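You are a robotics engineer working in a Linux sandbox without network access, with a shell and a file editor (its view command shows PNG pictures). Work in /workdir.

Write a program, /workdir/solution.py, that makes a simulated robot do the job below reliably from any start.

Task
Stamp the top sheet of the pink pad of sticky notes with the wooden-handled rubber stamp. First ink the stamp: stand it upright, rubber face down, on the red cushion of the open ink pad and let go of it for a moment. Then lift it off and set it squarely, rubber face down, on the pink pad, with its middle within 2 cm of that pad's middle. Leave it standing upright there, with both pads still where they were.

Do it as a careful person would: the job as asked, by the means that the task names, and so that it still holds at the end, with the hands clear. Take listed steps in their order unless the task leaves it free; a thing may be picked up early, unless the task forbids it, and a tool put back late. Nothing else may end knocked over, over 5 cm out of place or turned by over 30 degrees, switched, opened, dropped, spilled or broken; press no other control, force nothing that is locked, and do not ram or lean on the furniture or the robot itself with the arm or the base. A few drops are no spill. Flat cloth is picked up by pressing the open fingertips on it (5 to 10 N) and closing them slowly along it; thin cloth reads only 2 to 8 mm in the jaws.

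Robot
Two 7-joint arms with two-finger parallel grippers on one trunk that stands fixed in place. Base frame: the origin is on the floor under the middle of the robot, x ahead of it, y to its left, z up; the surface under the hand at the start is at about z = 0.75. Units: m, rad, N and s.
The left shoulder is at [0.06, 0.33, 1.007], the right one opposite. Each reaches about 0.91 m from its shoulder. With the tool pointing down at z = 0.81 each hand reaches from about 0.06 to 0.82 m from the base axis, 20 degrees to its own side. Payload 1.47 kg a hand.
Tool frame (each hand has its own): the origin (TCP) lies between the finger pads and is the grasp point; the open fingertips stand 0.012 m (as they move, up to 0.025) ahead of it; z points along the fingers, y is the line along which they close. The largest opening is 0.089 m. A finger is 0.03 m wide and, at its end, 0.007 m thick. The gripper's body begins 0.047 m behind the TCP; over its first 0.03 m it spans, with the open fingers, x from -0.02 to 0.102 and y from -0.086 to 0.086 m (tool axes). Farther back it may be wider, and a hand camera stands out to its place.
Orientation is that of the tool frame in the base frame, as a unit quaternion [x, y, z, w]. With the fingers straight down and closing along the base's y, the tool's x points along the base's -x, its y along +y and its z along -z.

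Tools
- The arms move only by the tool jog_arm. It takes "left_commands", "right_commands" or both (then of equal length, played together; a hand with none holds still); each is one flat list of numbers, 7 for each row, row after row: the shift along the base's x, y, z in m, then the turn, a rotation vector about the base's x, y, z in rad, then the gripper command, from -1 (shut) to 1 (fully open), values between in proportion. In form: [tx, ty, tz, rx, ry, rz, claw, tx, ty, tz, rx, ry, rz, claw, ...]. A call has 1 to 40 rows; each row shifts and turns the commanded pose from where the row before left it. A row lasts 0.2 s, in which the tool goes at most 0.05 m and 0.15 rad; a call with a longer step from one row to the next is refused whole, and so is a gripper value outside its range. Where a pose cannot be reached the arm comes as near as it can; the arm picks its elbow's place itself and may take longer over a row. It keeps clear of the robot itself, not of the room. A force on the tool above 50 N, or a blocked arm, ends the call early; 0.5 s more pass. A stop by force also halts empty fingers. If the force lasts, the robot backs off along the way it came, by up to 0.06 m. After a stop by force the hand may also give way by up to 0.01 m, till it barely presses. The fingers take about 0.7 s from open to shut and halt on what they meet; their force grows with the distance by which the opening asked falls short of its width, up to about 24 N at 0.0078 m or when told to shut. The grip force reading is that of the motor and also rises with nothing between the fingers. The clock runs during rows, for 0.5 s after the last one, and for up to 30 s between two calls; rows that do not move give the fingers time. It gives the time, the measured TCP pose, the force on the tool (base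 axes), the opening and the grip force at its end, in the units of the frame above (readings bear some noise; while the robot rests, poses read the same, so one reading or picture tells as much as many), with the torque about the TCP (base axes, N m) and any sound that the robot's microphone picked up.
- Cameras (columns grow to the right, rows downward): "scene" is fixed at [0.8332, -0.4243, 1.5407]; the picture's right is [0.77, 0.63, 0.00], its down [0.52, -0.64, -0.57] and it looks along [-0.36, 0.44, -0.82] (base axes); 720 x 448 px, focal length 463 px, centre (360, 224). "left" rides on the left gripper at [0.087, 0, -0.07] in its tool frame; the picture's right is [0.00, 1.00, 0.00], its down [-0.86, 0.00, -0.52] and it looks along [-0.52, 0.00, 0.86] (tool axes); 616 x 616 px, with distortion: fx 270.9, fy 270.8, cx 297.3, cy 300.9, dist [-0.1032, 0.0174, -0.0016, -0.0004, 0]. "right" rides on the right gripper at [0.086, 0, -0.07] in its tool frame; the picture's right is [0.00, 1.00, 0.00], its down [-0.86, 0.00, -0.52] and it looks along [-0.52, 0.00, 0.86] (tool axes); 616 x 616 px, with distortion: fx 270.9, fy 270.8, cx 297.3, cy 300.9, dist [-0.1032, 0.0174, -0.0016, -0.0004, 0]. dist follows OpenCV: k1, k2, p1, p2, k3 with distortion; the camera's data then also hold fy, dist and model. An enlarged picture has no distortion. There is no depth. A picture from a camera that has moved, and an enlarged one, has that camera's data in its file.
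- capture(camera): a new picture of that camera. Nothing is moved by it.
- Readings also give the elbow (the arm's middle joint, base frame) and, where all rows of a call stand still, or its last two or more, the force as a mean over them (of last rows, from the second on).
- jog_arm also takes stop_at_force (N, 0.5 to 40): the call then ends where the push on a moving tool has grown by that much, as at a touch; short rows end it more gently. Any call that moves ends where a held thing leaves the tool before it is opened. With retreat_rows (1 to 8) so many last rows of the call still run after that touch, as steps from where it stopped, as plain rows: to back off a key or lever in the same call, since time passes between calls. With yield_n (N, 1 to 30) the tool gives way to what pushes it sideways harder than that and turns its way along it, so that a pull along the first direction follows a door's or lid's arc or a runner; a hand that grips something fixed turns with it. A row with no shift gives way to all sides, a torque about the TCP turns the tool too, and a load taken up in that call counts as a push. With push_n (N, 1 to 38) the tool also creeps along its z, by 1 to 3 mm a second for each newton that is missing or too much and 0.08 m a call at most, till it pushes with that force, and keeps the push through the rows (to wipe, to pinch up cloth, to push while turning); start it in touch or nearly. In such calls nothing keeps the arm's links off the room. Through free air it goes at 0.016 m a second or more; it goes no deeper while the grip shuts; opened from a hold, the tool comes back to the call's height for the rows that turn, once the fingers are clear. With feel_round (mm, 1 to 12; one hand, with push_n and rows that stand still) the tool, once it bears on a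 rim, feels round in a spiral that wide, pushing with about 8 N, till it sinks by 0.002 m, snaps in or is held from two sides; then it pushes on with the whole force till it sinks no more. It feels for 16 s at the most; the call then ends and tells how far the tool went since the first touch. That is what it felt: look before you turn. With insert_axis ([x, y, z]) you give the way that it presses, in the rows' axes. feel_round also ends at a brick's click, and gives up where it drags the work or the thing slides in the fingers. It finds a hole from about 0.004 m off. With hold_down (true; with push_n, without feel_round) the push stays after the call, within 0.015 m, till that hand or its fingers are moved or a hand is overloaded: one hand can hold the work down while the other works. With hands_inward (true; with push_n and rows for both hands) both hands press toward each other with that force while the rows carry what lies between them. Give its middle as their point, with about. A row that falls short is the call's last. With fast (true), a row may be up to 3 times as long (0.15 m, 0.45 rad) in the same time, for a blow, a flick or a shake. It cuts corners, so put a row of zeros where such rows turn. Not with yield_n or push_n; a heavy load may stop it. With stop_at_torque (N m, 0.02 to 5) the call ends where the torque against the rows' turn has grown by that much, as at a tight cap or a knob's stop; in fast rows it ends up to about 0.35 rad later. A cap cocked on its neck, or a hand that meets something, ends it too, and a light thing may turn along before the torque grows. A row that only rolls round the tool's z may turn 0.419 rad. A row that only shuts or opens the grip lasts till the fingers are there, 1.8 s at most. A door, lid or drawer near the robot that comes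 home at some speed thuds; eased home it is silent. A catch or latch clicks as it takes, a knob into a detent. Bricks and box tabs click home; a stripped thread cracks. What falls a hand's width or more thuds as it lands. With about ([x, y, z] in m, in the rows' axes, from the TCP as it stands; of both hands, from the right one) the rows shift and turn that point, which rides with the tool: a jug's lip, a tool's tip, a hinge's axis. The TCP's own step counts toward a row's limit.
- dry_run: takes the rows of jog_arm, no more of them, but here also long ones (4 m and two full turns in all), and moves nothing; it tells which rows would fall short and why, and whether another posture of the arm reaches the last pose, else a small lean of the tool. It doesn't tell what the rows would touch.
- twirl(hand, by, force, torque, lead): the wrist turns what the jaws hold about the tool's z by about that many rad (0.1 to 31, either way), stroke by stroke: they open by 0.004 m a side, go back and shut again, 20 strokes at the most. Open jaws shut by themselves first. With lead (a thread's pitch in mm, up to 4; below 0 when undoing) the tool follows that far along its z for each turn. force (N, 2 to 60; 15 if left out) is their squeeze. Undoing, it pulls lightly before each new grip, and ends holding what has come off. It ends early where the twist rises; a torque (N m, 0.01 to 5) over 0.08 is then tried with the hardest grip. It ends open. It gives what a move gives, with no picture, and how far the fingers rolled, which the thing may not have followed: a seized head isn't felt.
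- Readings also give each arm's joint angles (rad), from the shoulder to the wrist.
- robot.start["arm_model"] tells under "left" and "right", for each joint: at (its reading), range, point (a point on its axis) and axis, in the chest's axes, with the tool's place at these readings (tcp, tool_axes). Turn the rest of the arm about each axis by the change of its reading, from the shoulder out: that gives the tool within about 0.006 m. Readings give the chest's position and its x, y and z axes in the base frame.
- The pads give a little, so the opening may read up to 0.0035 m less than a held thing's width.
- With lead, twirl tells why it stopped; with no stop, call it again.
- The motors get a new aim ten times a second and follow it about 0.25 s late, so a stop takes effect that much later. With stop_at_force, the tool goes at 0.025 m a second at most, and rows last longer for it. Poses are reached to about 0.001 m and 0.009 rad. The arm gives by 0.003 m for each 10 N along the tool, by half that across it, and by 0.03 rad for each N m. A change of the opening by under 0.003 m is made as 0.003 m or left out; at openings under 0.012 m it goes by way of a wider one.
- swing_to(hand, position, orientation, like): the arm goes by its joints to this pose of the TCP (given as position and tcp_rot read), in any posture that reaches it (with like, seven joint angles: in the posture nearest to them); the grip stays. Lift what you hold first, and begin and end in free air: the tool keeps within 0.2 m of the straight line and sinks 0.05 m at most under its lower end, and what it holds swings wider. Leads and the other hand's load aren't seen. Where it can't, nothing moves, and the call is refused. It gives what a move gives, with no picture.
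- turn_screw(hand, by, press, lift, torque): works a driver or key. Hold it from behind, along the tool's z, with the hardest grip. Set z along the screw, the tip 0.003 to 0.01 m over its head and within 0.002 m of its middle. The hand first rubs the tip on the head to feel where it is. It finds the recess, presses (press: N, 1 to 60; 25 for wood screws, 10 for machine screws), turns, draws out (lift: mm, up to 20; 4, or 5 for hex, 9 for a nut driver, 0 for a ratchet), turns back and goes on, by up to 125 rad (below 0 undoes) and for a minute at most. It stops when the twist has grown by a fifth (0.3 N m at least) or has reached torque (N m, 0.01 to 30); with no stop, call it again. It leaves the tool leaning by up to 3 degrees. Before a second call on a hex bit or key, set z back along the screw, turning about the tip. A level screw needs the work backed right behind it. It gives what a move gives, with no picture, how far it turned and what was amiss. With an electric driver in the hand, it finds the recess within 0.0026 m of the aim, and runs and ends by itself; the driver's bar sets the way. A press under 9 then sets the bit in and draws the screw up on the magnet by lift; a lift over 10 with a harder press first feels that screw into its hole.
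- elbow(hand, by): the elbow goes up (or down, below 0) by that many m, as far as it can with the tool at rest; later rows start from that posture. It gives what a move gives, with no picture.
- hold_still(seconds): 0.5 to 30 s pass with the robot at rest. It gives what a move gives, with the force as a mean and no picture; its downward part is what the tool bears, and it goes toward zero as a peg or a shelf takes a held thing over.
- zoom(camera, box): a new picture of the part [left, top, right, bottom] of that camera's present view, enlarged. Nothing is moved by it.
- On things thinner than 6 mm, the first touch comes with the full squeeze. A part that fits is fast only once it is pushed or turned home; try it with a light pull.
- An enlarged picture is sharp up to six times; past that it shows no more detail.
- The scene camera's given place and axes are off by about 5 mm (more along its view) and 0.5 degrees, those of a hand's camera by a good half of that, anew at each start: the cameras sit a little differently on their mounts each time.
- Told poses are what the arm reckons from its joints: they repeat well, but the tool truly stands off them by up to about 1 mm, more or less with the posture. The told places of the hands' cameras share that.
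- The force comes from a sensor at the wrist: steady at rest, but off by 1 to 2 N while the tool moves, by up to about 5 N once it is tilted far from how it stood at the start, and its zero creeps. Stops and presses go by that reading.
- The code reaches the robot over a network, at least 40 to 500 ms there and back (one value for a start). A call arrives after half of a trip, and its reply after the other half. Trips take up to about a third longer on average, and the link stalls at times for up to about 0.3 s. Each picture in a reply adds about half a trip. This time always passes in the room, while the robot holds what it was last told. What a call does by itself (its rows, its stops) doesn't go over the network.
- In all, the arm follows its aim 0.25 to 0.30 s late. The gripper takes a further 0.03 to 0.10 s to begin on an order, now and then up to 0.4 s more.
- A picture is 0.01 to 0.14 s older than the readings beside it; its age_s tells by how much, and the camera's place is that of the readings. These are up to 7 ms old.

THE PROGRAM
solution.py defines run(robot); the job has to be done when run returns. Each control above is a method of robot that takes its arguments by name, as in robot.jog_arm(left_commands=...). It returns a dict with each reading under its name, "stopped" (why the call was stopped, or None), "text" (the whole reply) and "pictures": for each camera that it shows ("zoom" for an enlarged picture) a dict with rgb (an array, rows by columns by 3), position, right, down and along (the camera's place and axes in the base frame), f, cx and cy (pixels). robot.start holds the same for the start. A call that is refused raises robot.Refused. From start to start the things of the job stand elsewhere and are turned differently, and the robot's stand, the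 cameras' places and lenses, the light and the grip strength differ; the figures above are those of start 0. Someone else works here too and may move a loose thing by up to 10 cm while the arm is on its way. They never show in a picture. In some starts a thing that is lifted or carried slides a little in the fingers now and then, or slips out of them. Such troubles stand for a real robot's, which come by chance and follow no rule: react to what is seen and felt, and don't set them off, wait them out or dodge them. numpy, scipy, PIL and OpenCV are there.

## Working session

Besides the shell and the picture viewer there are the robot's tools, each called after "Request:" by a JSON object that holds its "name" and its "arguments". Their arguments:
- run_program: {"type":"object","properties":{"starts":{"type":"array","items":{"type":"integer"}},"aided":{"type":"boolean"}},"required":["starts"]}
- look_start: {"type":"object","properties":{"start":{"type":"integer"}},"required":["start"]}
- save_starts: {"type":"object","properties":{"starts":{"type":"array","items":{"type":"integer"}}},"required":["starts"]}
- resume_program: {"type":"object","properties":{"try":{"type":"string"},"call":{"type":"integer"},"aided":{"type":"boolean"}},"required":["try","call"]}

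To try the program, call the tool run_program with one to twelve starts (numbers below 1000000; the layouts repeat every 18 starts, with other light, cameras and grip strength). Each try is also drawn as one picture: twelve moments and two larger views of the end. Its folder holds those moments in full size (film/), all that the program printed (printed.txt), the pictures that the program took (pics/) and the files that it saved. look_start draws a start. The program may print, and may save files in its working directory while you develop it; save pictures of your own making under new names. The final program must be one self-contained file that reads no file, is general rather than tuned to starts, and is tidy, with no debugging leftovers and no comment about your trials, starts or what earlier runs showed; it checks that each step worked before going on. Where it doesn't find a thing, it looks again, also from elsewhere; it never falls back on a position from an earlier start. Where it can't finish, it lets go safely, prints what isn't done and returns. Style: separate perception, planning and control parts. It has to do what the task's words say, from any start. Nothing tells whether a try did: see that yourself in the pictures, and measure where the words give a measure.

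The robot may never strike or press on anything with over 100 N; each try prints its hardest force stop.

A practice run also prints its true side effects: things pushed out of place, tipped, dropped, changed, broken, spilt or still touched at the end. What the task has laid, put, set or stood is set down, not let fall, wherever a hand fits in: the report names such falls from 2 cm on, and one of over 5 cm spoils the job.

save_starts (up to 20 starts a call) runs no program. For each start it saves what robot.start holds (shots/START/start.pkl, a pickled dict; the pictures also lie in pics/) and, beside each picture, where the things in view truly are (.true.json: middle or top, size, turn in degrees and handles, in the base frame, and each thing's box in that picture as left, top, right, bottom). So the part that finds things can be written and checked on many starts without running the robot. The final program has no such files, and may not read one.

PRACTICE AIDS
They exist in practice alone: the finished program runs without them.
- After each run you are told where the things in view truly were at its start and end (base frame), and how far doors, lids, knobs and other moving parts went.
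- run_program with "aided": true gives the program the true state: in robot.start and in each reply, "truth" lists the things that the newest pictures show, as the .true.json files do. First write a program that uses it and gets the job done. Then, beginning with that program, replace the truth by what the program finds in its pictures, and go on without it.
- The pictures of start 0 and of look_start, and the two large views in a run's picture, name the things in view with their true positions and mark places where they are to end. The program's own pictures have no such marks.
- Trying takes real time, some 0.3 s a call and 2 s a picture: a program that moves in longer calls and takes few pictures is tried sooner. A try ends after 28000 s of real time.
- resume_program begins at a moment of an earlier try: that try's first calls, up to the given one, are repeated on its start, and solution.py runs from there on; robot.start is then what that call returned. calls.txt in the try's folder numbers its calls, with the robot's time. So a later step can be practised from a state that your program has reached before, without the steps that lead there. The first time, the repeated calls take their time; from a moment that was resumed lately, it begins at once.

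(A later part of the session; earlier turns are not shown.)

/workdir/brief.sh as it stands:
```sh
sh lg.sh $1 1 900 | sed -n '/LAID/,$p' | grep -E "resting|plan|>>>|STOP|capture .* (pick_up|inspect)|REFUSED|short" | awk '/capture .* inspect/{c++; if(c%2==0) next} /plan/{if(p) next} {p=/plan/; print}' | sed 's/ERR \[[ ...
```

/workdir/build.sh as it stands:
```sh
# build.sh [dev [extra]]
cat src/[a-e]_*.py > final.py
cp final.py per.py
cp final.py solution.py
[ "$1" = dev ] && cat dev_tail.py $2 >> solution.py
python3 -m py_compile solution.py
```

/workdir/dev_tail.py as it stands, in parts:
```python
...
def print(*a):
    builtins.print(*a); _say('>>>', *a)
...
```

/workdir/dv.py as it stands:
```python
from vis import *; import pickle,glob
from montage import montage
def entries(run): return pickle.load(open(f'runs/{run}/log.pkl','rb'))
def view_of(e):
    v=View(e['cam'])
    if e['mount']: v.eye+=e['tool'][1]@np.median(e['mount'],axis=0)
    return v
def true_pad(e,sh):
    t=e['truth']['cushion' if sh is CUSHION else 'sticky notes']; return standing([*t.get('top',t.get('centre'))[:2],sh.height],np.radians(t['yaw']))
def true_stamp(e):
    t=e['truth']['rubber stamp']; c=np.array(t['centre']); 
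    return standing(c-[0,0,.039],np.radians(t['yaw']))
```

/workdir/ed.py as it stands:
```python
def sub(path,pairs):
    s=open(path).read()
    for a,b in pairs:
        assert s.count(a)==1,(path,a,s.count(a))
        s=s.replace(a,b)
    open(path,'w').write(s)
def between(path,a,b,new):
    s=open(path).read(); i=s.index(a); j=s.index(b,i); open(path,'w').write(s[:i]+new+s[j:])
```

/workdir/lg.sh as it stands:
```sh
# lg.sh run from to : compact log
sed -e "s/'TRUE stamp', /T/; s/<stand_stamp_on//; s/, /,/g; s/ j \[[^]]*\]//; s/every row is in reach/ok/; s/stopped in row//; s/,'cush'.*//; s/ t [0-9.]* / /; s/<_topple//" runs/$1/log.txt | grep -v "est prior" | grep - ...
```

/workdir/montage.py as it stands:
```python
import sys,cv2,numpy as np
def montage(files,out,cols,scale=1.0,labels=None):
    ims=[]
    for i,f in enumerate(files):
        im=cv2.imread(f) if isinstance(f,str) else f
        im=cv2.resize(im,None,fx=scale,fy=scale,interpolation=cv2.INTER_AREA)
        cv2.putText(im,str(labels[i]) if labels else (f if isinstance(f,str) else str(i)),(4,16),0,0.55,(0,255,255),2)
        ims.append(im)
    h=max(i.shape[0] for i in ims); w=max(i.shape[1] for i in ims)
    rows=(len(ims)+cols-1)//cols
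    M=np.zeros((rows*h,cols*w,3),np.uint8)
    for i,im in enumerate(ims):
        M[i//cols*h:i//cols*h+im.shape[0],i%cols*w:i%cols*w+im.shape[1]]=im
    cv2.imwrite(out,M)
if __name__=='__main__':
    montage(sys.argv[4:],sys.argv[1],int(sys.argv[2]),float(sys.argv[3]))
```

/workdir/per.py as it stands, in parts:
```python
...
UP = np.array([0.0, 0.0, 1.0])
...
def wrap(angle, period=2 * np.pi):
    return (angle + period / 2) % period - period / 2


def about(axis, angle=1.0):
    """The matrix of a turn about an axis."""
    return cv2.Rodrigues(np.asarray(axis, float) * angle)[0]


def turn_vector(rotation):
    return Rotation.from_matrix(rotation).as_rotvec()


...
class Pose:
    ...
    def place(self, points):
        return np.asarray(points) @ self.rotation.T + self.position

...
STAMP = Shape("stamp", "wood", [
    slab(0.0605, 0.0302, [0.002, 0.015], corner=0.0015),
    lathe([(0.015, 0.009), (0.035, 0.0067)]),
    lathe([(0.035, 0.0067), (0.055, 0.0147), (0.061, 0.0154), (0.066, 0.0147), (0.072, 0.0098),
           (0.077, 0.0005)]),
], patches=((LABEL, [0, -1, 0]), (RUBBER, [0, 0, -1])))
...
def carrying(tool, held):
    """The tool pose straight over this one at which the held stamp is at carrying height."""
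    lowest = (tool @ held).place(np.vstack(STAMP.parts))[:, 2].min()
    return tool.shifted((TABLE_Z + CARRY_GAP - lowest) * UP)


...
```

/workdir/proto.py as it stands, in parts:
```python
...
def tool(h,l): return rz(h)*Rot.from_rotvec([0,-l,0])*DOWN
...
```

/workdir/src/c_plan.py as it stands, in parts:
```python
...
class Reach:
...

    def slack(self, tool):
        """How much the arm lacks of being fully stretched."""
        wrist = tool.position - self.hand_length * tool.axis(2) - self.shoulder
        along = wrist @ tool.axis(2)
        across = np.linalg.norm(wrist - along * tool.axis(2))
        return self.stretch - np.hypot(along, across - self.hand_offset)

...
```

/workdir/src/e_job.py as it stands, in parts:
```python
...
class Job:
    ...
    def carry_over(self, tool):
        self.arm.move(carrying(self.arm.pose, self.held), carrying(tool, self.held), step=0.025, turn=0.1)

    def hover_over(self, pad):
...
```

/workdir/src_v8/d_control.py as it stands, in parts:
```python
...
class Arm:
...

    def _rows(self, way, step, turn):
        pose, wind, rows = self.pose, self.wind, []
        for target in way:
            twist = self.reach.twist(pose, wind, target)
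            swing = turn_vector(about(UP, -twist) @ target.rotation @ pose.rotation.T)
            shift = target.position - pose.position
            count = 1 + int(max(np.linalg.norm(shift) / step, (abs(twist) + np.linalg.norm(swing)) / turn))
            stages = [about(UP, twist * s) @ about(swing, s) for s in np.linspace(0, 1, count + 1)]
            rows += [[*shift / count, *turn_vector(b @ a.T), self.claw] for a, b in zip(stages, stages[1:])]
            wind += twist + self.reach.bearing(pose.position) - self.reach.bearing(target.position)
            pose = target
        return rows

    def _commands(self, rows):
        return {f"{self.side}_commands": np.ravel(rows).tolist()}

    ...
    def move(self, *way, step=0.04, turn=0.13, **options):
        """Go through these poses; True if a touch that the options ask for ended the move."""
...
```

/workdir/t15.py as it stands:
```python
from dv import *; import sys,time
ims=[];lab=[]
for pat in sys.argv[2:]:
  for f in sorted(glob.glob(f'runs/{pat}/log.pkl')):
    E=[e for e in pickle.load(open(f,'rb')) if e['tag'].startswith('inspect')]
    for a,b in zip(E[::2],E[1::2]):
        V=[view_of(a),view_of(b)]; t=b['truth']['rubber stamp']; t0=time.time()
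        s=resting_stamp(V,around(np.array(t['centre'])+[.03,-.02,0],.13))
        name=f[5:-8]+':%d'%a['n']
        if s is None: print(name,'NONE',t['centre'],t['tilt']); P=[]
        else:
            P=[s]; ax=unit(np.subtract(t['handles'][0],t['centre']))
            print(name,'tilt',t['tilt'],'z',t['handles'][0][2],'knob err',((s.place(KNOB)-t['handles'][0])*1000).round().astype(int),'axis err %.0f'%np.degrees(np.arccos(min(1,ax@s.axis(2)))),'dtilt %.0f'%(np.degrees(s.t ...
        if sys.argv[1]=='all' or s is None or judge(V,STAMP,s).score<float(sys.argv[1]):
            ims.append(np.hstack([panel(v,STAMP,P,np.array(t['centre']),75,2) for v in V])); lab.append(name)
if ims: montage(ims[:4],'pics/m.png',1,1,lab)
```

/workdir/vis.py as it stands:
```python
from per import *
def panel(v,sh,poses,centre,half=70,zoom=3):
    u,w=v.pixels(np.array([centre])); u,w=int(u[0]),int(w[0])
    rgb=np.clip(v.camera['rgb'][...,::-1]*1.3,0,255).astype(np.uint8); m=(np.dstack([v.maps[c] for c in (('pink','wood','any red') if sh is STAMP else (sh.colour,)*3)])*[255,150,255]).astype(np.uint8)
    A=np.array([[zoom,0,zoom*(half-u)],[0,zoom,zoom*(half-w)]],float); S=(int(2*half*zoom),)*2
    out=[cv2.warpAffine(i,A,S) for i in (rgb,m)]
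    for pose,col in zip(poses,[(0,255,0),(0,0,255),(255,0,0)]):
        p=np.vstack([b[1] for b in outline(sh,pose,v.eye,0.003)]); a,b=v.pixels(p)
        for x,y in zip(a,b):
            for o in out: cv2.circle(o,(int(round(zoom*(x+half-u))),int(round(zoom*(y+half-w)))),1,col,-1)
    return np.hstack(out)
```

```bash
cd /workdir && grep -E "^5[0-5] " runs/013_start201/log.txt | cut -c1-220; grep -E "^9[0-7] " runs/013_start22/log.txt | cut -c1-260; python3 - <<'E'
from dv import *
E=entries('013_start201'); a=[e for e in E if e['n']==50][0]; b=[e for e in E if e['n']==55][0]
held=Pose(*b['held']); p0=carrying(Pose(*a['tool'][:2]),held); p1=Pose(*b['tool'][:2])
from scipy.spatial.transform import Slerp
S=Slerp([0,1],Rotation.from_matrix([p0.rotation,p1.rotation]))
for s in np.linspace(0,1,11):
    p=Pose(p0.position*(1-s)+p1.position*s,S(s).as_matrix()); P=(p@held).place(np.vstack(STAMP.parts)); print(round(s,1),P[P[:,2].argmin()].round(3))
E
```

```text
50 capture right stamp_at_fingers<pick_up ('TRUE stamp', [0.508, -0.191, 0.772], 37.0, 108, [0.491, -0.203, 0.766], 'cush', [0.619, 0.178], 110.0, 'notes', [0.579, -0.282], 118.0)
51 jog_a r pick_up<stand_stamp_on t 92.0 [0.48, -0.214, 0.776] j [1.63, -1.73, -1.97, 2.8, 0.27, -0.75, -2.13] open 0.0309 28.1 F [0.4, 0.7, 0.5] 
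52 jog_a r pick_up<stand_stamp_on t 93.8 [0.479, -0.215, 0.821] j [1.64, -1.63, -1.8, 2.86, 0.41, -0.78, -2.06] open 0.0309 28.2 F [0.4, 0.7, -0.3] 
53 dry release_pose<hover_over every row is in reach
54 jog_a r carry_over<hover_over t 101.9 [0.571, -0.271, 0.861] j [2.73, -0.5, -2.23, 2.02, -1.22, 1.3, -0.92] open 0.0315 28.3 F [0.3, -0.3, -0.3] 
55 capture right check_hold<hover_over ('TRUE stamp', [0.581, -0.295, 0.828], -63.0, 31, [0.577, -0.284, 0.847], 'cush', [0.619, 0.178], 110.0, 'notes', [0.585, -0.291], 124.0)
90 jog_a r hover_over_stamp<pick_up t 154.6 [0.551, -0.241, 0.811] j [-0.3, 0.3, 0.25, 2.48, 2.21, 0.84, -2.86] open 0.0887 0.0 F [0.8, -1.3, -0.1] 
91 capture right hover_over_stamp<pick_up ('TRUE stamp', [0.632, -0.175, 0.766], 128.0, 89, [0.615, -0.188, 0.766], 'cush', [0.559, 0.093], 123.0, 'notes', [0.573, -0.458], -46.0)
92 dry choose_carry<hover_over_stamp every row is in reach
93 jog_a r pick_up<stand_stamp_on t 156.3 [0.55, -0.243, 0.81] j [-0.3, 0.3, 0.24, 2.48, 2.21, 0.84, -2.88] open 0.0887 0.1 F [0.7, -1.3, 0.0] 
94 jog_a r pick_up<stand_stamp_on t 157.6 [0.55, -0.243, 0.81] j [-0.3, 0.3, 0.24, 2.48, 2.21, 0.84, -2.87] open 0.052 0.1 F [0.8, -1.1, 0.0] 
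95 jog_a r pick_up<stand_stamp_on t 163.1 [0.607, -0.197, 0.78] j [-0.18, 0.52, 0.25, 2.24, 2.33, 0.76, -2.92] open 0.052 0.1 F [0.6, -1.1, 0.1] STOP stopped in row 22 (right hand): the force on the tool changed by as much as was asked; the
96 jog_a r free_hand<stand_stamp_on t 164.8 [0.605, -0.196, 0.97] j [-0.18, 0.01, 0.31, 2.32, 1.98, 0.56, -2.31] open 0.052 0.1 F [0.9, -1.3, -0.1] 
97 jog_a r free_hand<stand_stamp_on t 166.1 [0.605, -0.196, 0.97] j [-0.18, 0.01, 0.31, 2.32, 1.99, 0.56, -2.31] open 0.0887 0.0 F [0.9, -1.3, 0.0] 
0.0 [ 0.489 -0.207  0.794]
0.1 [ 0.527 -0.173  0.787]
0.2 [ 0.538 -0.174  0.78 ]
0.3 [ 0.54  -0.186  0.773]
0.4 [ 0.543 -0.202  0.768]
0.5 [ 0.546 -0.219  0.765]
0.6 [ 0.55  -0.239  0.765]
0.7 [ 0.555 -0.259  0.768]
0.8 [ 0.561 -0.279  0.774]
0.9 [ 0.569 -0.299  0.783]
1.0 [ 0.604 -0.303  0.794]
```

```bash
cd /workdir && python3 - <<'E'
from ed import *
sub('src/c_plan.py',[
('''    def slack(self, tool):
''','''    def stages(self, tool, wind, target, step, turn):
        """Poses from tool to target, both included, that are at most this step and turn apart."""
        twist = self.twist(tool, wind, target)
        swing = turn_vector(about(UP, -twist) @ target.rotation @ tool.rotation.T)
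        shift = target.position - tool.position
        count = 1 + int(max(np.linalg.norm(shift) / step, (abs(twist) + np.linalg.norm(swing)) / turn))
        return [Pose(tool.position + s * shift, about(UP, twist * s) @ about(swing, s) @ tool.rotation)
                for s in np.linspace(0, 1, count + 1)]

    def slack(self, tool):
'''),
])
between('src/d_control.py','    def _rows(','    def _commands','''    def _rows(self, way, step, turn):
        poses, wind = [self.pose], self.wind
        for target in way:
            for pose in self.reach.stages(poses[-1], wind, target, step, turn)[1:]:
                wind += wrap(self.reach.wind(pose) - wind)
                poses.append(pose)
        return [[*b.position - a.position, *turn_vector(b.rotation @ a.rotation.T), self.claw]
                for a, b in zip(poses, poses[1:])]

''')
sub('src/e_job.py',[
('''        self.arm.move(carrying(self.arm.pose, self.held), carrying(tool, self.held), step=0.025, turn=0.1)
''','''        """Take the held stamp over this tool pose, at carrying height also while it is tipped upright."""
        arm = self.arm
        stages = arm.reach.stages(arm.pose, arm.wind, carrying(tool, self.held), 0.025, 0.1)
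        arm.move(*(carrying(stage, self.held) for stage in stages), step=0.03)
'''),
])
E
cat dev_topple.py; sh build.sh dev dev_topple.py
```

```text
# dev: let the stamp fall over first, to practise righting it
_stand = Job.stand_stamp_on
def _topple(self, pad):
    if pad is CUSHION: self.rng = np.random.default_rng(int(self.eyes.robot.start['pictures']['scene']['rgb'].sum()) + SEED); self.which = PADS[int(self.rng.random() < .6)]
    rng = self.rng
    if pad is self.which:
        for s in (*PADS, STAMP):
            if s not in self.places: self.find(s)
        st = self.places[STAMP]; F = fallen_rests(); pads = {p: self.places[p] for p in PADS}
        plans = lambda lie: sorted((c for side, arm in self.arms.items() for c in plan_carries(side, arm.reach, arm.wind, self.places[STAMP], pads, [lie], 0 if arm is self.main_arm() else 2)), key=lambda c: c.cost)
        for _ in range(80):
            u = rng.choice([rng.random(), .85, .9, .2]); at = st.position * (1 - u) + pads[pad].position * u + rng.normal(0, .015, 3)
            lie = F[int(rng.random() < FAMILY1)][rng.integers(32)]
            lie = lie.turned(about(np.cross(lie.axis(2), UP), .2), lie.position)
            lie = lie.shifted((at - lie.place(KNOB / 2)) * [1, 1, 0] + 0.025 * UP)
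            if plans(lie) and plans(lie)[0].cost < 2.5: side = plans(lie)[0].side; break
        self.carries = lambda pad: [c for c in plans(lie) if c.side == side]
        try:
            self.pick_up(pad); self.carry_over(self.carry.release); self.arm.move(self.carry.release, step=0.005, stop_at_force=3); self.arm.grip(OPEN); self.places[STAMP] = lie
        except (Setback, Unfinished) as e: print('laying', e)
        self.free_hand(); del self.carries; _say('=========== LAID')
        def pick(p):
            del self.pick_up; self.carry = None; raise Setback('laid')
        self.pick_up = pick
    _stand(self, pad)
Job.stand_stamp_on = _topple
FAMILY1 = 0.25; SEED = 0
```

```bash
cd /workdir && sed -i 's/^FAMILY1 = .*/FAMILY1 = 0.4; SEED = 1/' dev_topple.py && sh build.sh dev dev_topple.py
```

```text
(no output)
```

Request:
{"name": "run_program", "arguments": {"starts": [202,203,204,205,206,207,208,209,210,211], "aided": true}}

```text
start 202: the program ran to its end; ended at 107 s after 65 calls; force stops 0; side effects: none; picture: runs/014_start202/film.png
truly, at the start (base frame, m): rubber stamp middle [0.762, -0.101, 0.789], turned -85.0 degrees; ink pad top [0.559, 0.093, 0.764], turned 123.0 degrees; sticky notes middle [0.573, -0.458, 0.755], turned -46.0 degrees; ink pad middle [0.529, 0.073, 0.758], turned 123.0 degrees; marker pen middle [0.515, -0.25, 0.759], turned -86.0 degrees; order card middle [0.718, 0.115, 0.75], its own corners [[0.685, 0.181, 0.75], [0.676, 0.054, 0.75], [0.751, 0.049, 0.75], [0.76, 0.176, 0.75]], 100% lying open
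truly, at the end (base frame, m): rubber stamp middle [0.574, -0.455, 0.799], turned 138.0 degrees; ink pad top [0.559, 0.093, 0.764], turned 123.0 degrees; sticky notes middle [0.573, -0.458, 0.755], turned -46.0 degrees; marker pen middle [0.515, -0.25, 0.759], turned -86.0 degrees; red cord middle [0.792, -0.804, 1.011]
Trying again: laid
Done: the inked stamp stands on the pink pad.

start 203: the program ran to its end; ended at 130 s after 68 calls; force stops 0; side effects: none; picture: runs/014_start203/film.png
truly, at the start (base frame, m): rubber stamp middle [0.558, -0.025, 0.789], turned -85.0 degrees; ink pad top [0.722, -0.057, 0.764], turned -75.0 degrees; sticky notes middle [0.66, -0.431, 0.755], turned 155.0 degrees; marker pen middle [0.515, -0.272, 0.759], turned -86.0 degrees; order card middle [0.718, 0.115, 0.75], its own corners [[0.685, 0.181, 0.75], [0.676, 0.054, 0.75], [0.751, 0.049, 0.75], [0.76, 0.176, 0.75]], 100% lying open; ink pad middle [0.757, -0.047, 0.758], turned -75.0 degrees
truly, at the end (base frame, m): rubber stamp middle [0.661, -0.431, 0.799], turned -24.0 degrees; ink pad top [0.722, -0.057, 0.764], turned -75.0 degrees; sticky notes middle [0.66, -0.431, 0.755], turned 155.0 degrees; marker pen middle [0.515, -0.272, 0.759], turned -86.0 degrees
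Trying again: laid
Done: the inked stamp stands on the pink pad.

start 204: the program ran to its end; ended at 104 s after 59 calls; force stops 0; side effects: none; picture: runs/014_start204/film.png
truly, at the start (base frame, m): rubber stamp middle [0.626, -0.057, 0.789], turned -85.0 degrees; ink pad top [0.597, 0.079, 0.764], turned 64.0 degrees; sticky notes middle [0.697, -0.415, 0.755], turned 155.0 degrees; marker pen middle [0.565, -0.171, 0.759], turned -86.0 degrees; ink pad middle [0.564, 0.095, 0.758], turned 64.0 degrees
truly, at the end (base frame, m): rubber stamp middle [0.699, -0.415, 0.799], turned -114.0 degrees; ink pad top [0.597, 0.079, 0.764], turned 64.0 degrees; sticky notes middle [0.697, -0.415, 0.755], turned 155.0 degrees; marker pen middle [0.565, -0.171, 0.759], turned -86.0 degrees
laying no hand reaches both the stamp and the pink pad
Trying again: laid
Done: the inked stamp stands on the pink pad.

start 205: the program ran to its end; ended at 184 s after 99 calls; force stops 0; side effects: none; picture: runs/014_start205/film.png
truly, at the start (base frame, m): rubber stamp middle [0.647, 0.09, 0.789], turned -85.0 degrees; ink pad top [0.432, 0.132, 0.764], turned -90.0 degrees; sticky notes middle [0.74, -0.031, 0.755], turned 143.0 degrees; marker pen middle [0.408, -0.12, 0.759], turned -86.0 degrees; ink pad middle [0.468, 0.132, 0.758], turned -90.0 degrees; order card middle [0.768, 0.115, 0.75], its own corners [[0.735, 0.181, 0.75], [0.726, 0.054, 0.75], [0.801, 0.049, 0.75], [0.81, 0.176, 0.75]], 100% lying open
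truly, at the end (base frame, m): rubber stamp middle [0.74, -0.032, 0.799], turned -127.0 degrees; ink pad top [0.432, 0.132, 0.764], turned -90.0 degrees; sticky notes middle [0.74, -0.031, 0.755], turned 143.0 degrees; order card middle [0.768, 0.115, 0.75], its own corners [[0.735, 0.181, 0.75], [0.726, 0.054, 0.75], [0.801, 0.049, 0.75], [0.81, 0.176, 0.75]], 100% lying open; ink pad middle [0.468, 0.132, 0.758], turned -90.0 degrees; marker pen middle [0.408, -0.12, 0.759], turned -86.0 degrees
Trying again: laid
Trying again: the fallen stamp needs another grip
Trying again: the stamp is not where it was seen
Done: the inked stamp stands on the pink pad.

start 206: the program ran to its end; ended at 155 s after 88 calls; force stops 0; side effects: none; picture: runs/014_start206/film.png
truly, at the start (base frame, m): rubber stamp middle [0.532, -0.088, 0.789], turned -85.0 degrees; ink pad top [0.544, 0.021, 0.764], turned 75.0 degrees; sticky notes middle [0.773, -0.27, 0.755], turned -141.0 degrees; marker pen middle [0.515, -0.275, 0.759], turned -86.0 degrees; ink pad middle [0.509, 0.031, 0.758], turned 75.0 degrees; order card middle [0.718, 0.065, 0.75], its own corners [[0.685, 0.131, 0.75], [0.676, 0.004, 0.75], [0.751, -0.001, 0.75], [0.76, 0.126, 0.75]], 100% lying open
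truly, at the end (base frame, m): rubber stamp middle [0.775, -0.27, 0.799], turned 129.0 degrees; ink pad top [0.537, 0.032, 0.764], turned 77.0 degrees; sticky notes middle [0.773, -0.27, 0.755], turned -141.0 degrees; marker pen middle [0.515, -0.275, 0.759], turned -86.0 degrees; order card middle [0.718, 0.065, 0.75], its own corners [[0.685, 0.131, 0.75], [0.676, 0.004, 0.75], [0.751, -0.001, 0.75], [0.76, 0.126, 0.75]], 100% lying open; ink pad middle [0.502, 0.04, 0.758], turned 77.0 degrees
Trying again: laid
Trying again: the fallen stamp needs another grip
Done: the inked stamp stands on the pink pad.

start 207: the program ran to its end; ended at 145 s after 85 calls; force stops 0; side effects: none; picture: runs/014_start207/film.png
truly, at the start (base frame, m): rubber stamp middle [0.407, 0.015, 0.789], turned -85.0 degrees; ink pad top [0.609, -0.012, 0.764], turned 51.0 degrees; sticky notes middle [0.59, -0.279, 0.755], turned 130.0 degrees; ink pad middle [0.581, 0.011, 0.758], turned 51.0 degrees; marker pen middle [0.372, -0.12, 0.759], turned -86.0 degrees; order card middle [0.768, 0.115, 0.75], its own corners [[0.735, 0.181, 0.75], [0.726, 0.054, 0.75], [0.801, 0.049, 0.75], [0.81, 0.176, 0.75]], 100% lying open
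truly, at the end (base frame, m): rubber stamp middle [0.593, -0.281, 0.799], turned -142.0 degrees; ink pad top [0.609, -0.012, 0.764], turned 51.0 degrees; sticky notes middle [0.59, -0.279, 0.755], turned 130.0 degrees; marker pen middle [0.372, -0.12, 0.759], turned -86.0 degrees; ink pad middle [0.581, 0.011, 0.758], turned 51.0 degrees
Trying again: laid
Trying again: the stamp is not where it was seen
Done: the inked stamp stands on the pink pad.

start 208: the program ran to its end; ended at 96 s after 55 calls; force stops 0; side effects: none; picture: runs/014_start208/film.png
truly, at the start (base frame, m): rubber stamp middle [0.525, -0.156, 0.789], turned -85.0 degrees; ink pad top [0.752, -0.089, 0.764], turned 152.0 degrees; sticky notes middle [0.732, -0.31, 0.755], turned 176.0 degrees; marker pen middle [0.515, -0.297, 0.759], turned -86.0 degrees
truly, at the end (base frame, m): rubber stamp middle [0.734, -0.306, 0.799], turned -3.0 degrees; ink pad top [0.752, -0.089, 0.764], turned 152.0 degrees; sticky notes middle [0.732, -0.31, 0.755], turned 176.0 degrees; marker pen middle [0.515, -0.297, 0.759], turned -86.0 degrees; ink pad middle [0.735, -0.121, 0.758], turned 152.0 degrees
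laying no hand reaches both the stamp and the pink pad
Trying again: laid
Done: the inked stamp stands on the pink pad.

start 209: the program ran to its end; ended at 387 s after 204 calls; force stops 0; side effects: ink pad was pushed out of place; picture: runs/014_start209/film.png
truly, at the start (base frame, m): rubber stamp middle [0.62, -0.12, 0.789], turned -85.0 degrees; ink pad top [0.508, 0.199, 0.764], turned -173.0 degrees; sticky notes middle [0.587, -0.221, 0.755], turned 113.0 degrees; ink pad middle [0.513, 0.163, 0.758], turned -173.0 degrees; marker pen middle [0.465, -0.124, 0.759], turned -86.0 degrees; order card middle [0.668, 0.165, 0.75], its own corners [[0.635, 0.231, 0.75], [0.626, 0.104, 0.75], [0.701, 0.099, 0.75], [0.71, 0.226, 0.75]], 100% lying open
truly, at the end (base frame, m): rubber stamp middle [0.586, -0.227, 0.799], turned -156.0 degrees; ink pad top [0.597, -0.094, 0.764], turned -131.0 degrees; sticky notes middle [0.585, -0.224, 0.755], turned 114.0 degrees; ink pad middle [0.624, -0.117, 0.758], turned -131.0 degrees; marker pen middle [0.465, -0.124, 0.759], turned -86.0 degrees
laying stopped in row 3 (right hand): the held thing left the tool; the commanded pose is now the measured one
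Trying again: laid
Trying again: the fallen stamp needs another grip
Trying again: the ink cushion is out of reach with this grip
Trying again: the fingers met something on their way to the knob
Trying again: the fingers met something on their way to the knob
Trying again: the fallen stamp needs another grip
Done: the inked stamp stands on the pink pad.

start 210: the program ran to its end; ended at 87 s after 44 calls; force stops 0; side effects: stamp tipped; picture: runs/014_start210/film.png
truly, at the start (base frame, m): rubber stamp middle [0.632, -0.228, 0.789], turned -85.0 degrees; ink pad top [0.553, 0.136, 0.764], turned -57.0 degrees; sticky notes middle [0.677, -0.07, 0.755], turned -99.0 degrees; ink pad middle [0.583, 0.156, 0.758], turned -57.0 degrees; order card middle [0.718, 0.165, 0.75], its own corners [[0.685, 0.231, 0.75], [0.676, 0.104, 0.75], [0.751, 0.099, 0.75], [0.76, 0.226, 0.75]], 100% lying open; marker pen middle [0.515, -0.192, 0.759], turned -86.0 degrees
truly, at the end (base frame, m): rubber stamp middle [0.555, 0.057, 0.773], turned -14.0 degrees; ink pad top [0.553, 0.136, 0.764], turned -57.0 degrees; sticky notes middle [0.677, -0.07, 0.755], turned -99.0 degrees; ink pad middle [0.583, 0.156, 0.758], turned -57.0 degrees; marker pen middle [0.515, -0.192, 0.759], turned -86.0 degrees; order card middle [0.718, 0.165, 0.75], its own corners [[0.685, 0.231, 0.75], [0.676, 0.104, 0.75], [0.751, 0.099, 0.75], [0.76, 0.226, 0.75]], 100% lying open
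Trying again: laid
Not done: the stamp was not stood on the pink pad, as no hand reaches both the stamp and the pink pad.

start 211: the program ran to its end; ended at 186 s after 109 calls; force stops 0; side effects: none; picture: runs/014_start211/film.png
truly, at the start (base frame, m): rubber stamp middle [0.513, -0.055, 0.789], turned -85.0 degrees; ink pad top [0.601, 0.059, 0.764], turned 9.0 degrees; sticky notes middle [0.689, -0.281, 0.755], turned 52.0 degrees; ink pad middle [0.595, 0.095, 0.758], turned 9.0 degrees; marker pen middle [0.459, -0.07, 0.759], turned -86.0 degrees; order card middle [0.718, 0.165, 0.75], its own corners [[0.685, 0.231, 0.75], [0.676, 0.104, 0.75], [0.751, 0.099, 0.75], [0.76, 0.226, 0.75]], 100% lying open
truly, at the end (base frame, m): rubber stamp middle [0.69, -0.282, 0.799], turned 52.0 degrees; ink pad top [0.601, 0.066, 0.764], turned 12.0 degrees; sticky notes middle [0.689, -0.281, 0.755], turned 52.0 degrees; marker pen middle [0.459, -0.07, 0.759], turned -86.0 degrees; ink pad middle [0.594, 0.101, 0.758], turned 12.0 degrees
Trying again: laid
Trying again: the fallen stamp needs another grip
Trying again: stopped in row 12 (right hand): the held thing left the tool; the commanded pose is now the measured one
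Done: the inked stamp stands on the pink pad.
```

```bash
cd /workdir && sed -e "s/'TRUE stamp', /T/; s/<stand_stamp_on//; s/, /,/g; s/ j \[[^]]*\]//; s/stopped in row//; s/ t [0-9.]* / /; s/'notes'.*//; s/(right hand): the force on the tool changed.*//" runs/014_start209/log.txt | grep -vE "est prior| dry .*every row|est locate1 (pink|ink)|est none|free_hand|swing|jog_a . inspect" | sed -n '/LAID/,$p' | cut -c1-150 | head -110
```

```text
=========== LAID
>>> Trying again: laid
16 capture right inspect (T[0.658,-0.121,0.766],-59.0,89,[0.677,-0.109,0.766],'cush',[0.508,0.199],-173.0,
18 capture right inspect (T[0.658,-0.121,0.766],-59.0,89,[0.677,-0.109,0.766],'cush',[0.508,0.199],-173.0,
      est resting stamp [0.625,-0.139,0.764] yaw -52 tilt 89 ERR [1,2,-1] 7 knob err [1,1,-1] true tilt 89 score 0.59
      plan right heading -150 lean 0->0 wind 0.18->-2.50 slack 0.068 0.111 cost 0.90
20 jog_a r hover_over_stamp<pick_up [0.678,-0.109,0.857] open 0.0889 0.1 F [0.1,0.2,0.3] 
21 capture right hover_over_stamp<pick_up (T[0.658,-0.121,0.766],-59.0,89,[0.677,-0.109,0.766],'cush',[0.508,0.199],-173.0,
      est locate1 stamp [0.624,-0.139,0.764] yaw -52 tilt 89 ERR [0,2,-1] 7 score 0.55/0.70
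      plan right heading -150 lean 0->0 wind 0.18->-2.50 slack 0.069 0.111 cost 0.89
23 jog_a r pick_up [0.677,-0.107,0.855] open 0.0889 0.1 F [-0.5,0.1,0.4] 
24 jog_a r pick_up [0.677,-0.107,0.855] open 0.0518 0.1 F [-0.5,0.3,0.3] 
25 jog_a r pick_up [0.677,-0.108,0.776] open 0.0518 0.1 F [0.2,0.4,0.4] 
26 capture right stamp_at_fingers<pick_up (T[0.658,-0.121,0.766],-59.0,89,[0.677,-0.109,0.766],'cush',[0.508,0.199],-173.0,
27 jog_a r pick_up [0.677,-0.108,0.777] open 0.0313 28.2 F [0.0,0.5,0.6] 
28 jog_a r pick_up [0.677,-0.108,0.822] open 0.0313 28.4 F [-0.3,0.3,-0.3] 
29 jog_a r carry_over<put_aside [0.623,-0.087,0.822] open 0.0313 28.3 F [-0.1,0.3,0.0] 
30 jog_a r put_aside [0.623,-0.086,0.776] open 0.0313 28.3 F [0.1,-0.1,1.4] STOP  12 
31 jog_a r put_aside [0.623,-0.086,0.776] open 0.0313 28.1 F [-1.2,0.1,4.1] 
32 jog_a r let_go<put_aside [0.623,-0.086,0.776] open 0.0526 0.0 F [0.1,0.3,0.4] 
33 jog_a r let_go<put_aside [0.623,-0.087,0.854] open 0.0526 0.1 F [-0.5,0.4,0.1] 
>>> Trying again: the fallen stamp needs another grip
38 capture right inspect (T[0.635,-0.067,0.766],152.0,89,[0.624,-0.086,0.766],'cush',[0.508,0.199],-173.0,
40 capture right inspect (T[0.635,-0.067,0.766],152.0,89,[0.624,-0.086,0.766],'cush',[0.508,0.199],-173.0,
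      est resting stamp [0.652,-0.031,0.767] yaw -26 tilt 92 ERR [-1,2,0] 2 knob err [-1,1,-1] true tilt 89 score 0.68
41 jog_a r choose_carry<hover_over_stamp [0.608,-0.14,0.969] open 0.0886 0.0 F [0.0,0.6,0.4] 
      plan right heading -120 lean -65->27 wind 0.65->-2.31 slack 0.239 0.099 cost 1.18
44 jog_a r hover_over_stamp<pick_up [0.582,-0.156,0.81] open 0.0886 0.0 F [0.1,-0.4,2.0] 
45 capture right hover_over_stamp<pick_up (T[0.635,-0.067,0.766],152.0,89,[0.624,-0.086,0.766],'cush',[0.508,0.199],-173.0,
      est locate1 stamp [0.651,-0.032,0.767] yaw -26 tilt 92 ERR [-2,1,0] 2 score 0.74/0.65
      plan right heading -120 lean -65->27 wind 0.65->-2.31 slack 0.241 0.100 cost 1.12
47 jog_a r pick_up [0.581,-0.157,0.81] open 0.0886 0.0 F [0.2,-0.4,1.9] 
48 jog_a r pick_up [0.581,-0.157,0.81] open 0.0526 0.1 F [0.2,-0.2,1.8] 
49 jog_a r pick_up [0.617,-0.094,0.775] open 0.0526 0.1 F [0.0,-0.5,2.0] 
50 capture right stamp_at_fingers<pick_up (T[0.635,-0.067,0.766],152.0,89,[0.624,-0.086,0.766],'cush',[0.508,0.199],-173.0,
51 jog_a r pick_up [0.617,-0.095,0.775] open 0.0313 28.1 F [0.2,-0.2,2.1] 
52 jog_a r pick_up [0.617,-0.094,0.82] open 0.0302 27.3 F [0.0,-0.3,4.0] 
54 jog_a r carry_over<hover_over [0.519,0.167,0.865] open 0.031 27.3 F [-0.7,0.0,-0.1] 
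55 jog_a r carry_over<hover_over [0.511,0.187,0.863] open 0.031 27.5 F [-0.2,0.1,-0.3] 
56 capture right check_hold<hover_over (T[0.511,0.217,0.84],2.0,60,[0.51,0.198,0.851],'cush',[0.508,0.199],-173.0,
      est held stamp [0.512,0.25,0.82] yaw 10 tilt 59 ERR [-1,-1,-1] 8
58 jog_a r carry_over<hover_over [0.504,0.191,0.87] open 0.0302 26.8 F [-0.1,0.0,0.3] 
59 jog_a r carry_over<hover_over [0.504,0.19,0.868] open 0.0302 27.2 F [0.1,-0.2,-0.2] 
60 capture right check_hold<hover_over (T[0.507,0.196,0.831],-174.0,1,[0.507,0.196,0.852],'cush',[0.508,0.199],-173.0,
      est held stamp [0.505,0.246,0.822] yaw -163 tilt 59 ERR [-1,17,11] 11
62 jog_a r carry_over<hover_over [0.507,0.191,0.865] open 0.0302 26.1 F [-0.7,-0.4,0.1] 
63 jog_a r carry_over<hover_over [0.508,0.191,0.864] open 0.031 26.6 F [-0.2,0.0,-0.4] 
64 capture right check_hold<hover_over (T[0.508,0.22,0.84],-1.0,60,[0.506,0.201,0.851],'cush',[0.508,0.199],-173.0,
      est held stamp [0.507,0.253,0.819] yaw 9 tilt 57 ERR [-1,0,0] 10
66 jog_a r carry_over<hover_over [0.504,0.196,0.869] open 0.031 26.7 F [-0.1,-0.2,0.4] 
67 jog_a r carry_over<hover_over [0.503,0.196,0.868] open 0.031 26.6 F [0.0,0.4,0.2] 
68 capture right check_hold<hover_over (T[0.506,0.199,0.831],-174.0,4,[0.507,0.2,0.852],'cush',[0.508,0.199],-173.0,
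      est held stamp [0.505,0.199,0.792] yaw -174 tilt 1 ERR [-1,0,0] -0
69 jog_a r carry_over<hover_over [0.507,0.197,0.868] open 0.031 27.0 F [-0.2,0.3,0.4] 
70 jog_a r put_on [0.506,0.197,0.842] open 0.031 27.0 F [-0.3,0.1,1.5] STOP  7 
71 jog_a r put_on [0.507,0.197,0.842] open 0.031 27.1 F [-0.9,-0.4,3.8] 
72 capture right check_hold<put_on (T[0.509,0.201,0.805],-172.0,3,[0.51,0.202,0.826],'cush',[0.509,0.199],-173.0,
      est held stamp [0.507,0.251,0.794] yaw -162 tilt 57 ERR [-1,17,11] 10
74 jog_a r carry_over<hover_over [0.51,0.189,0.863] open 0.0302 26.4 F [-0.4,0.1,0.2] 
75 jog_a r carry_over<hover_over [0.51,0.188,0.861] open 0.0302 26.3 F [-0.3,0.4,0.6] 
76 capture right check_hold<hover_over (T[0.512,0.215,0.836],-1.0,55,[0.509,0.197,0.849],'cush',[0.509,0.199],-173.0,
      est held stamp [0.509,0.199,0.79] yaw 7 tilt 0 ERR [-3,-17,-7] 8
77 jog_a r carry_over<hover_over [0.507,0.189,0.863] open 0.0302 26.7 F [-0.2,-0.2,-0.1] 
78 jog_a r put_on [0.507,0.188,0.828] open 0.0302 26.1 F [-0.6,0.1,0.2] 
79 capture right check_hold<put_on (T[0.508,0.215,0.803],-1.0,55,[0.506,0.198,0.815],'cush',[0.509,0.199],-173.0,
      est held stamp [0.513,0.14,0.8] yaw 10 tilt 74 ERR [0,-37,8] 11
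>>> Trying again: the ink cushion is out of reach with this grip
80 jog_a r carry_over<put_aside [0.607,-0.074,0.822] open 0.0302 26.6 F [0.8,0.0,4.7] 
81 jog_a r carry_over<put_aside [0.615,-0.093,0.821] open 0.0302 26.2 F [0.3,0.3,4.9] 
86 jog_a r let_go<put_aside [0.616,-0.093,0.801] open 0.0515 0.0 F [0.4,-0.4,2.3] 
87 jog_a r let_go<put_aside [0.579,-0.155,0.833] open 0.0515 0.1 F [0.0,0.0,2.1] 
92 capture right inspect (T[0.605,-0.098,0.78],136.0,89,[0.62,-0.083,0.78],'cush',[0.602,-0.098],-131.0,
94 capture right inspect (T[0.605,-0.098,0.78],136.0,89,[0.62,-0.083,0.78],'cush',[0.602,-0.098],-131.0,
      est resting stamp [0.578,-0.123,0.78] yaw -45 tilt 95 ERR [0,3,-3] -1 knob err [0,4,-5] true tilt 89 score 0.81
95 jog_a r park<use [0.596,-0.154,0.969] open 0.0889 0.0 F [0.1,0.6,1.0] 
      plan left heading 60 lean -55->40 wind -1.48->-1.17 slack 0.017 0.202 cost 4.35
99 jog_a l hover_over_stamp<pick_up [0.658,-0.016,0.835] open 0.0889 0.1 F [0.2,-0.8,0.1] 
100 capture left hover_over_stamp<pick_up (T[0.605,-0.098,0.78],136.0,89,[0.62,-0.083,0.78],'cush',[0.602,-0.098],-131.0,
      est locate1 stamp [0.578,-0.126,0.78] yaw -44 tilt 95 ERR [-1,0,-3] -0 score 0.62/0.41
      plan left heading 60 lean -55->40 wind -1.47->-1.17 slack 0.017 0.199 cost 4.00
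102 jog_a l pick_up [0.656,-0.017,0.832] open 0.0889 0.1 F [0.1,-0.5,0.2] 
103 jog_a l pick_up [0.656,-0.017,0.832] open 0.0518 0.0 F [0.1,-0.4,0.1] 
104 jog_a l pick_up [0.624,-0.074,0.792] open 0.0518 0.3 F [0.1,-0.5,2.0] STOP  21 (left hand): the force on the tool changed by as much as was asked;
>>> Trying again: the fingers met something on their way to the knob
110 capture right inspect (T[0.605,-0.099,0.78],136.0,89,[0.621,-0.083,0.78],'cush',[0.603,-0.098],-131.0,
112 capture right inspect (T[0.605,-0.099,0.78],136.0,89,[0.621,-0.083,0.78],'cush',[0.603,-0.098],-131.0,
      est resting stamp [0.579,-0.124,0.781] yaw -38 tilt 96 ERR [1,3,-3] 6 knob err [0,3,-6] true tilt 89 score 0.81
      plan right heading -140 lean 10->10 wind 0.28->2.43 slack 0.065 0.231 cost 0.59
114 jog_a r hover_over_stamp<pick_up [0.633,-0.071,0.866] open 0.0889 0.0 F [-0.2,0.3,-0.3] 
115 capture right hover_over_stamp<pick_up (T[0.605,-0.099,0.78],136.0,89,[0.621,-0.083,0.78],'cush',[0.603,-0.098],-131.0,
      est locate1 stamp [0.576,-0.125,0.781] yaw -40 tilt 96 ERR [-2,2,-3] 4 score 0.66/0.55
      plan right heading -140 lean 10->10 wind 0.28->2.43 slack 0.068 0.231 cost 0.55
117 jog_a r pick_up [0.63,-0.071,0.865] open 0.0889 0.1 F [-0.1,0.6,0.0] 
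118 jog_a r pick_up [0.63,-0.071,0.866] open 0.0518 0.1 F [0.0,0.5,0.0] 
119 jog_a r pick_up [0.621,-0.081,0.79] open 0.0518 0.3 F [0.3,0.5,0.9] STOP  18 
>>> Trying again: the fingers met something on their way to the knob
124 capture right inspect (T[0.606,-0.098,0.78],136.0,89,[0.621,-0.083,0.78],'cush',[0.603,-0.098],-131.0,
126 capture right inspect (T[0.606,-0.098,0.78],136.0,89,[0.621,-0.083,0.78],'cush',[0.603,-0.098],-131.0,
      est resting stamp [0.579,-0.124,0.781] yaw -40 tilt 96 ERR [0,2,-3] 4 knob err [1,2,-5] true tilt 89 score 0.82
127 jog_a r choose_carry<hover_over_stamp [0.575,-0.178,0.97] open 0.0889 0.1 F [-0.1,0.6,0.0] 
      plan right heading -120 lean 10->10 wind 0.63->-2.40 slack 0.072 0.232 cost 0.87
130 jog_a r hover_over_stamp<pick_up [0.629,-0.067,0.868] open 0.0889 0.1 F [-0.3,0.8,0.4] 
131 capture right hover_over_stamp<pick_up (T[0.606,-0.098,0.78],136.0,89,[0.621,-0.083,0.78],'cush',[0.603,-0.098],-131.0,
      est locate1 stamp [0.575,-0.124,0.781] yaw -45 tilt 96 ERR [-2,0,-3] -1 score 0.68/0.57
132 jog_a r choose_carry<hover_over_stamp [0.615,-0.073,0.968] open 0.0889 0.1 F [-0.1,0.4,-0.7] 
      plan right heading 50 lean 10->10 wind -2.68->-0.27 slack 0.151 0.156 cost 1.36
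135 jog_a r hover_over_stamp<pick_up [0.61,-0.096,0.867] open 0.0889 0.0 F [-0.1,0.7,1.0] 
136 capture right hover_over_stamp<pick_up (T[0.606,-0.098,0.78],136.0,89,[0.621,-0.083,0.78],'cush',[0.603,-0.098],-131.0,
      est locate1 stamp [0.577,-0.124,0.781] yaw -41 tilt 96 ERR [-2,2,-3] 3 score 0.73/0.68
      plan right heading 60 lean 10->10 wind -2.51->-0.36 slack 0.147 0.155 cost 0.76
```

```bash
cd /workdir && sh lg.sh 014_start210 1 900 | sed -n '/LAID/,$p'
```

```text
=========== LAID
>>> Trying again: laid
38 swing l park<use [0.31,0.4,1.06] open 0.0888 0.1 F [0.2,-0.3,0.2] 
39 swing r inspect [0.473,0.083,0.97] open 0.0888 0.0 F [-0.1,-0.5,0.1] 
40 jog_a r inspect [0.474,0.083,0.9] open 0.0888 0.0 F [-0.2,0.3,0.1] 
41 capture right inspect (T[0.555,0.057,0.773],-14.0,109,[0.55,0.037,0.766]
      est locate1 ink cushion [0.555,0.137,0.764] yaw 123 tilt 0 ERR [2,1,0] 0 score 0.39/0.50
      est locate1 pink pad [0.676,-0.063,0.76] yaw 81 tilt 0 ERR [-1,7,0] -0 score 0.97/0.97
42 jog_a r inspect [0.548,-0.01,0.9] open 0.0888 0.0 F [-0.1,1.0,0.3] 
43 capture right inspect (T[0.555,0.057,0.773],-14.0,109,[0.55,0.037,0.766]
      est locate1 ink cushion [0.559,0.134,0.764] yaw 123 tilt 0 ERR [6,-2,0] 0 score 0.46/0.48
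      est locate1 pink pad [0.68,-0.065,0.76] yaw -9 tilt 0 ERR [3,5,0] -0 score 0.99/0.95
      est resting stamp [0.566,0.095,0.764] yaw -100 tilt 100 ERR [4,0,-16] -86 knob err [5,-1,-13] true tilt 109 score 0.46
44 jog_a r free_hand [0.547,-0.01,0.97] open 0.0888 0.0 F [-0.2,0.3,0.1] 
>>> Not done: the stamp was not stood on the pink pad,as no hand reaches both the stamp and the pink pad.
cpu 12.4
```

```bash
cd /workdir && cat > t21.py <<'E'
from dv import *; import sys
ims=[];lab=[]
for a in sys.argv[1:]:
    run,n=a.split(':'); e=[e for e in entries(run) if e['n']==int(n)][0]
    ims.append(cv2.resize(e['cam']['rgb'],(400,400),interpolation=cv2.INTER_AREA)); lab.append(a)
montage(ims,'pics/m.png',3,1,lab)
E
python3 t21.py 014_start209:{50,56,60,68,72,79}; ls runs/014_start209
```

```text
calls.txt
film
film.png
log.pkl
log.txt
pics
printed.txt
solution.py
```

View /workdir/pics/m.png

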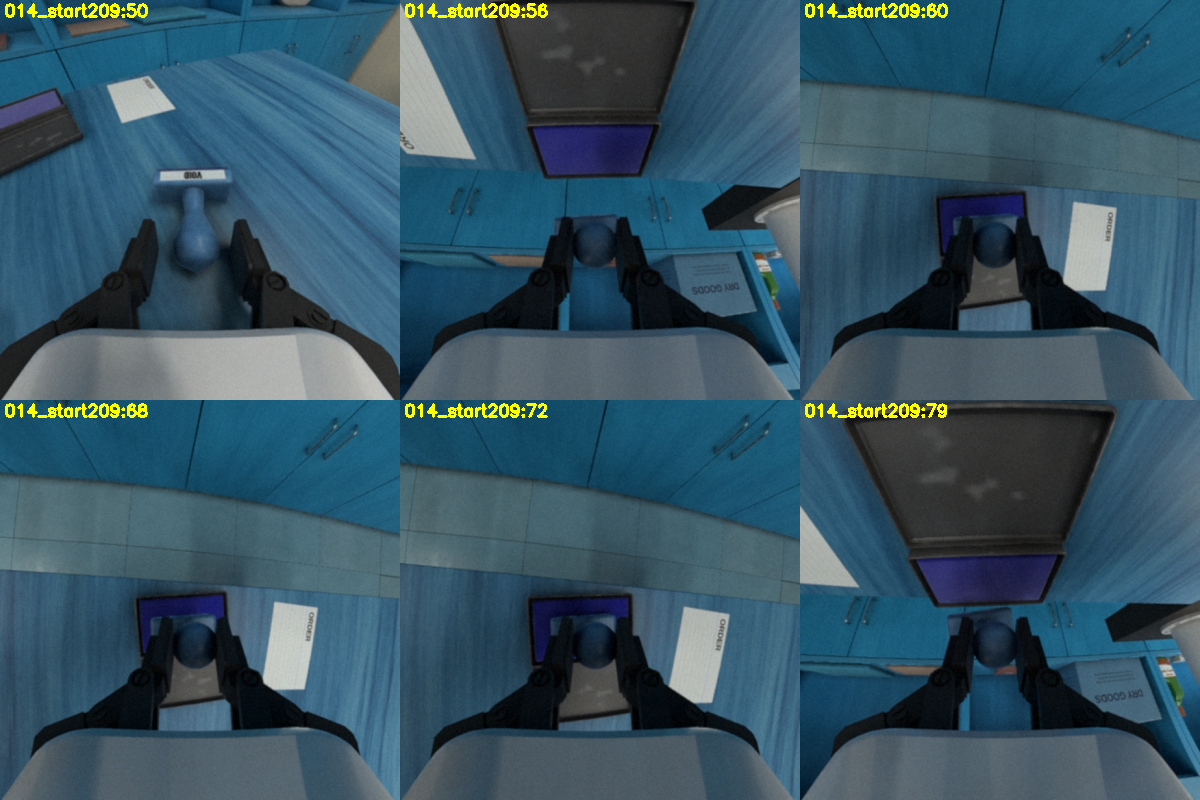

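```bash
cd /workdir && sed -i "s/cv2.resize(e\['cam'\]\['rgb'\]/cv2.resize(e['cam']['rgb'][...,::-1]/" t21.py; python3 t15.py 0.52 '014_*' | cut -c1-140
```

```text
014_start202:40 tilt 89 z 0.766 knob err [ 0  3 -1] axis err 3 dtilt 4 scores [0.45, 0.53] sup 0.52 3.3s
014_start203:19 tilt 89 z 0.766 knob err [-2  1  0] axis err 3 dtilt -2 scores [0.62, 0.77] sup 0.84 3.7s
014_start204:35 tilt 0 z 0.825 knob err [-2  2  2] axis err 0 dtilt 0 scores [0.91, 0.97] sup 0.90 4.2s
014_start205:39 tilt 79 z 0.776 knob err [2 0 0] axis err 0 dtilt 0 scores [0.68, 0.67] sup 0.72 4.5s
014_start205:63 tilt 89 z 0.766 knob err [1 0 0] axis err 1 dtilt 1 scores [0.66, 0.64] sup 0.70 4.2s
014_start205:74 tilt 89 z 0.766 knob err [ 1 -1  1] axis err 3 dtilt -1 scores [0.59, 0.64] sup 0.70 3.7s
014_start206:39 tilt 89 z 0.766 knob err [ 2  2 -5] axis err 6 dtilt 7 scores [0.66, 0.76] sup 0.68 3.8s
014_start206:64 tilt 0 z 0.811 knob err [0 1 3] axis err 0 dtilt 0 scores [0.84, 0.66] sup 0.70 3.7s
014_start207:49 tilt 79 z 0.776 knob err [ 2  1 -1] axis err 1 dtilt 0 scores [0.69, 0.73] sup 0.76 4.7s
014_start207:60 tilt 89 z 0.766 knob err [1 0 1] axis err 3 dtilt -1 scores [0.89, 0.67] sup 0.78 4.2s
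014_start208:31 tilt 0 z 0.825 knob err [-2 -1  3] axis err 0 dtilt 0 scores [0.98, 0.96] sup 0.90 4.6s
014_start209:16 tilt 89 z 0.766 knob err [ 1  1 -2] axis err 2 dtilt -0 scores [0.6, 0.57] sup 0.69 4.1s
014_start209:38 tilt 89 z 0.766 knob err [-1  1 -1] axis err 2 dtilt 2 scores [0.68, 0.66] sup 0.73 4.4s
014_start209:92 tilt 89 z 0.78 knob err [ 0  4 -5] axis err 5 dtilt 6 scores [0.74, 0.87] sup 0.64 3.7s
014_start209:110 tilt 89 z 0.78 knob err [ 0  3 -6] axis err 6 dtilt 7 scores [0.82, 0.8] sup 0.64 3.7s
014_start209:124 tilt 89 z 0.78 knob err [ 1  2 -6] axis err 6 dtilt 7 scores [0.84, 0.8] sup 0.67 3.4s
014_start209:153 tilt 89 z 0.766 knob err [-2  1  1] axis err 4 dtilt -2 scores [0.48, 0.54] sup 0.56 3.0s
014_start210:41 tilt 109 z 0.766 knob err [ 4 -1 -8] axis err 4 dtilt -4 scores [0.45, 0.66] sup 0.55 3.9s
014_start211:19 tilt 90 z 0.78 knob err [ 0  1 -2] axis err 5 dtilt -4 scores [0.7, 0.75] sup 0.74 4.0s
014_start211:43 tilt 89 z 0.766 knob err [-1  0  0] axis err 2 dtilt -1 scores [0.63, 0.62] sup 0.76 3.3s
014_start211:85 tilt 0 z 0.811 knob err [1 0 1] axis err 0 dtilt 0 scores [0.78, 0.89] sup 0.70 3.7s
```

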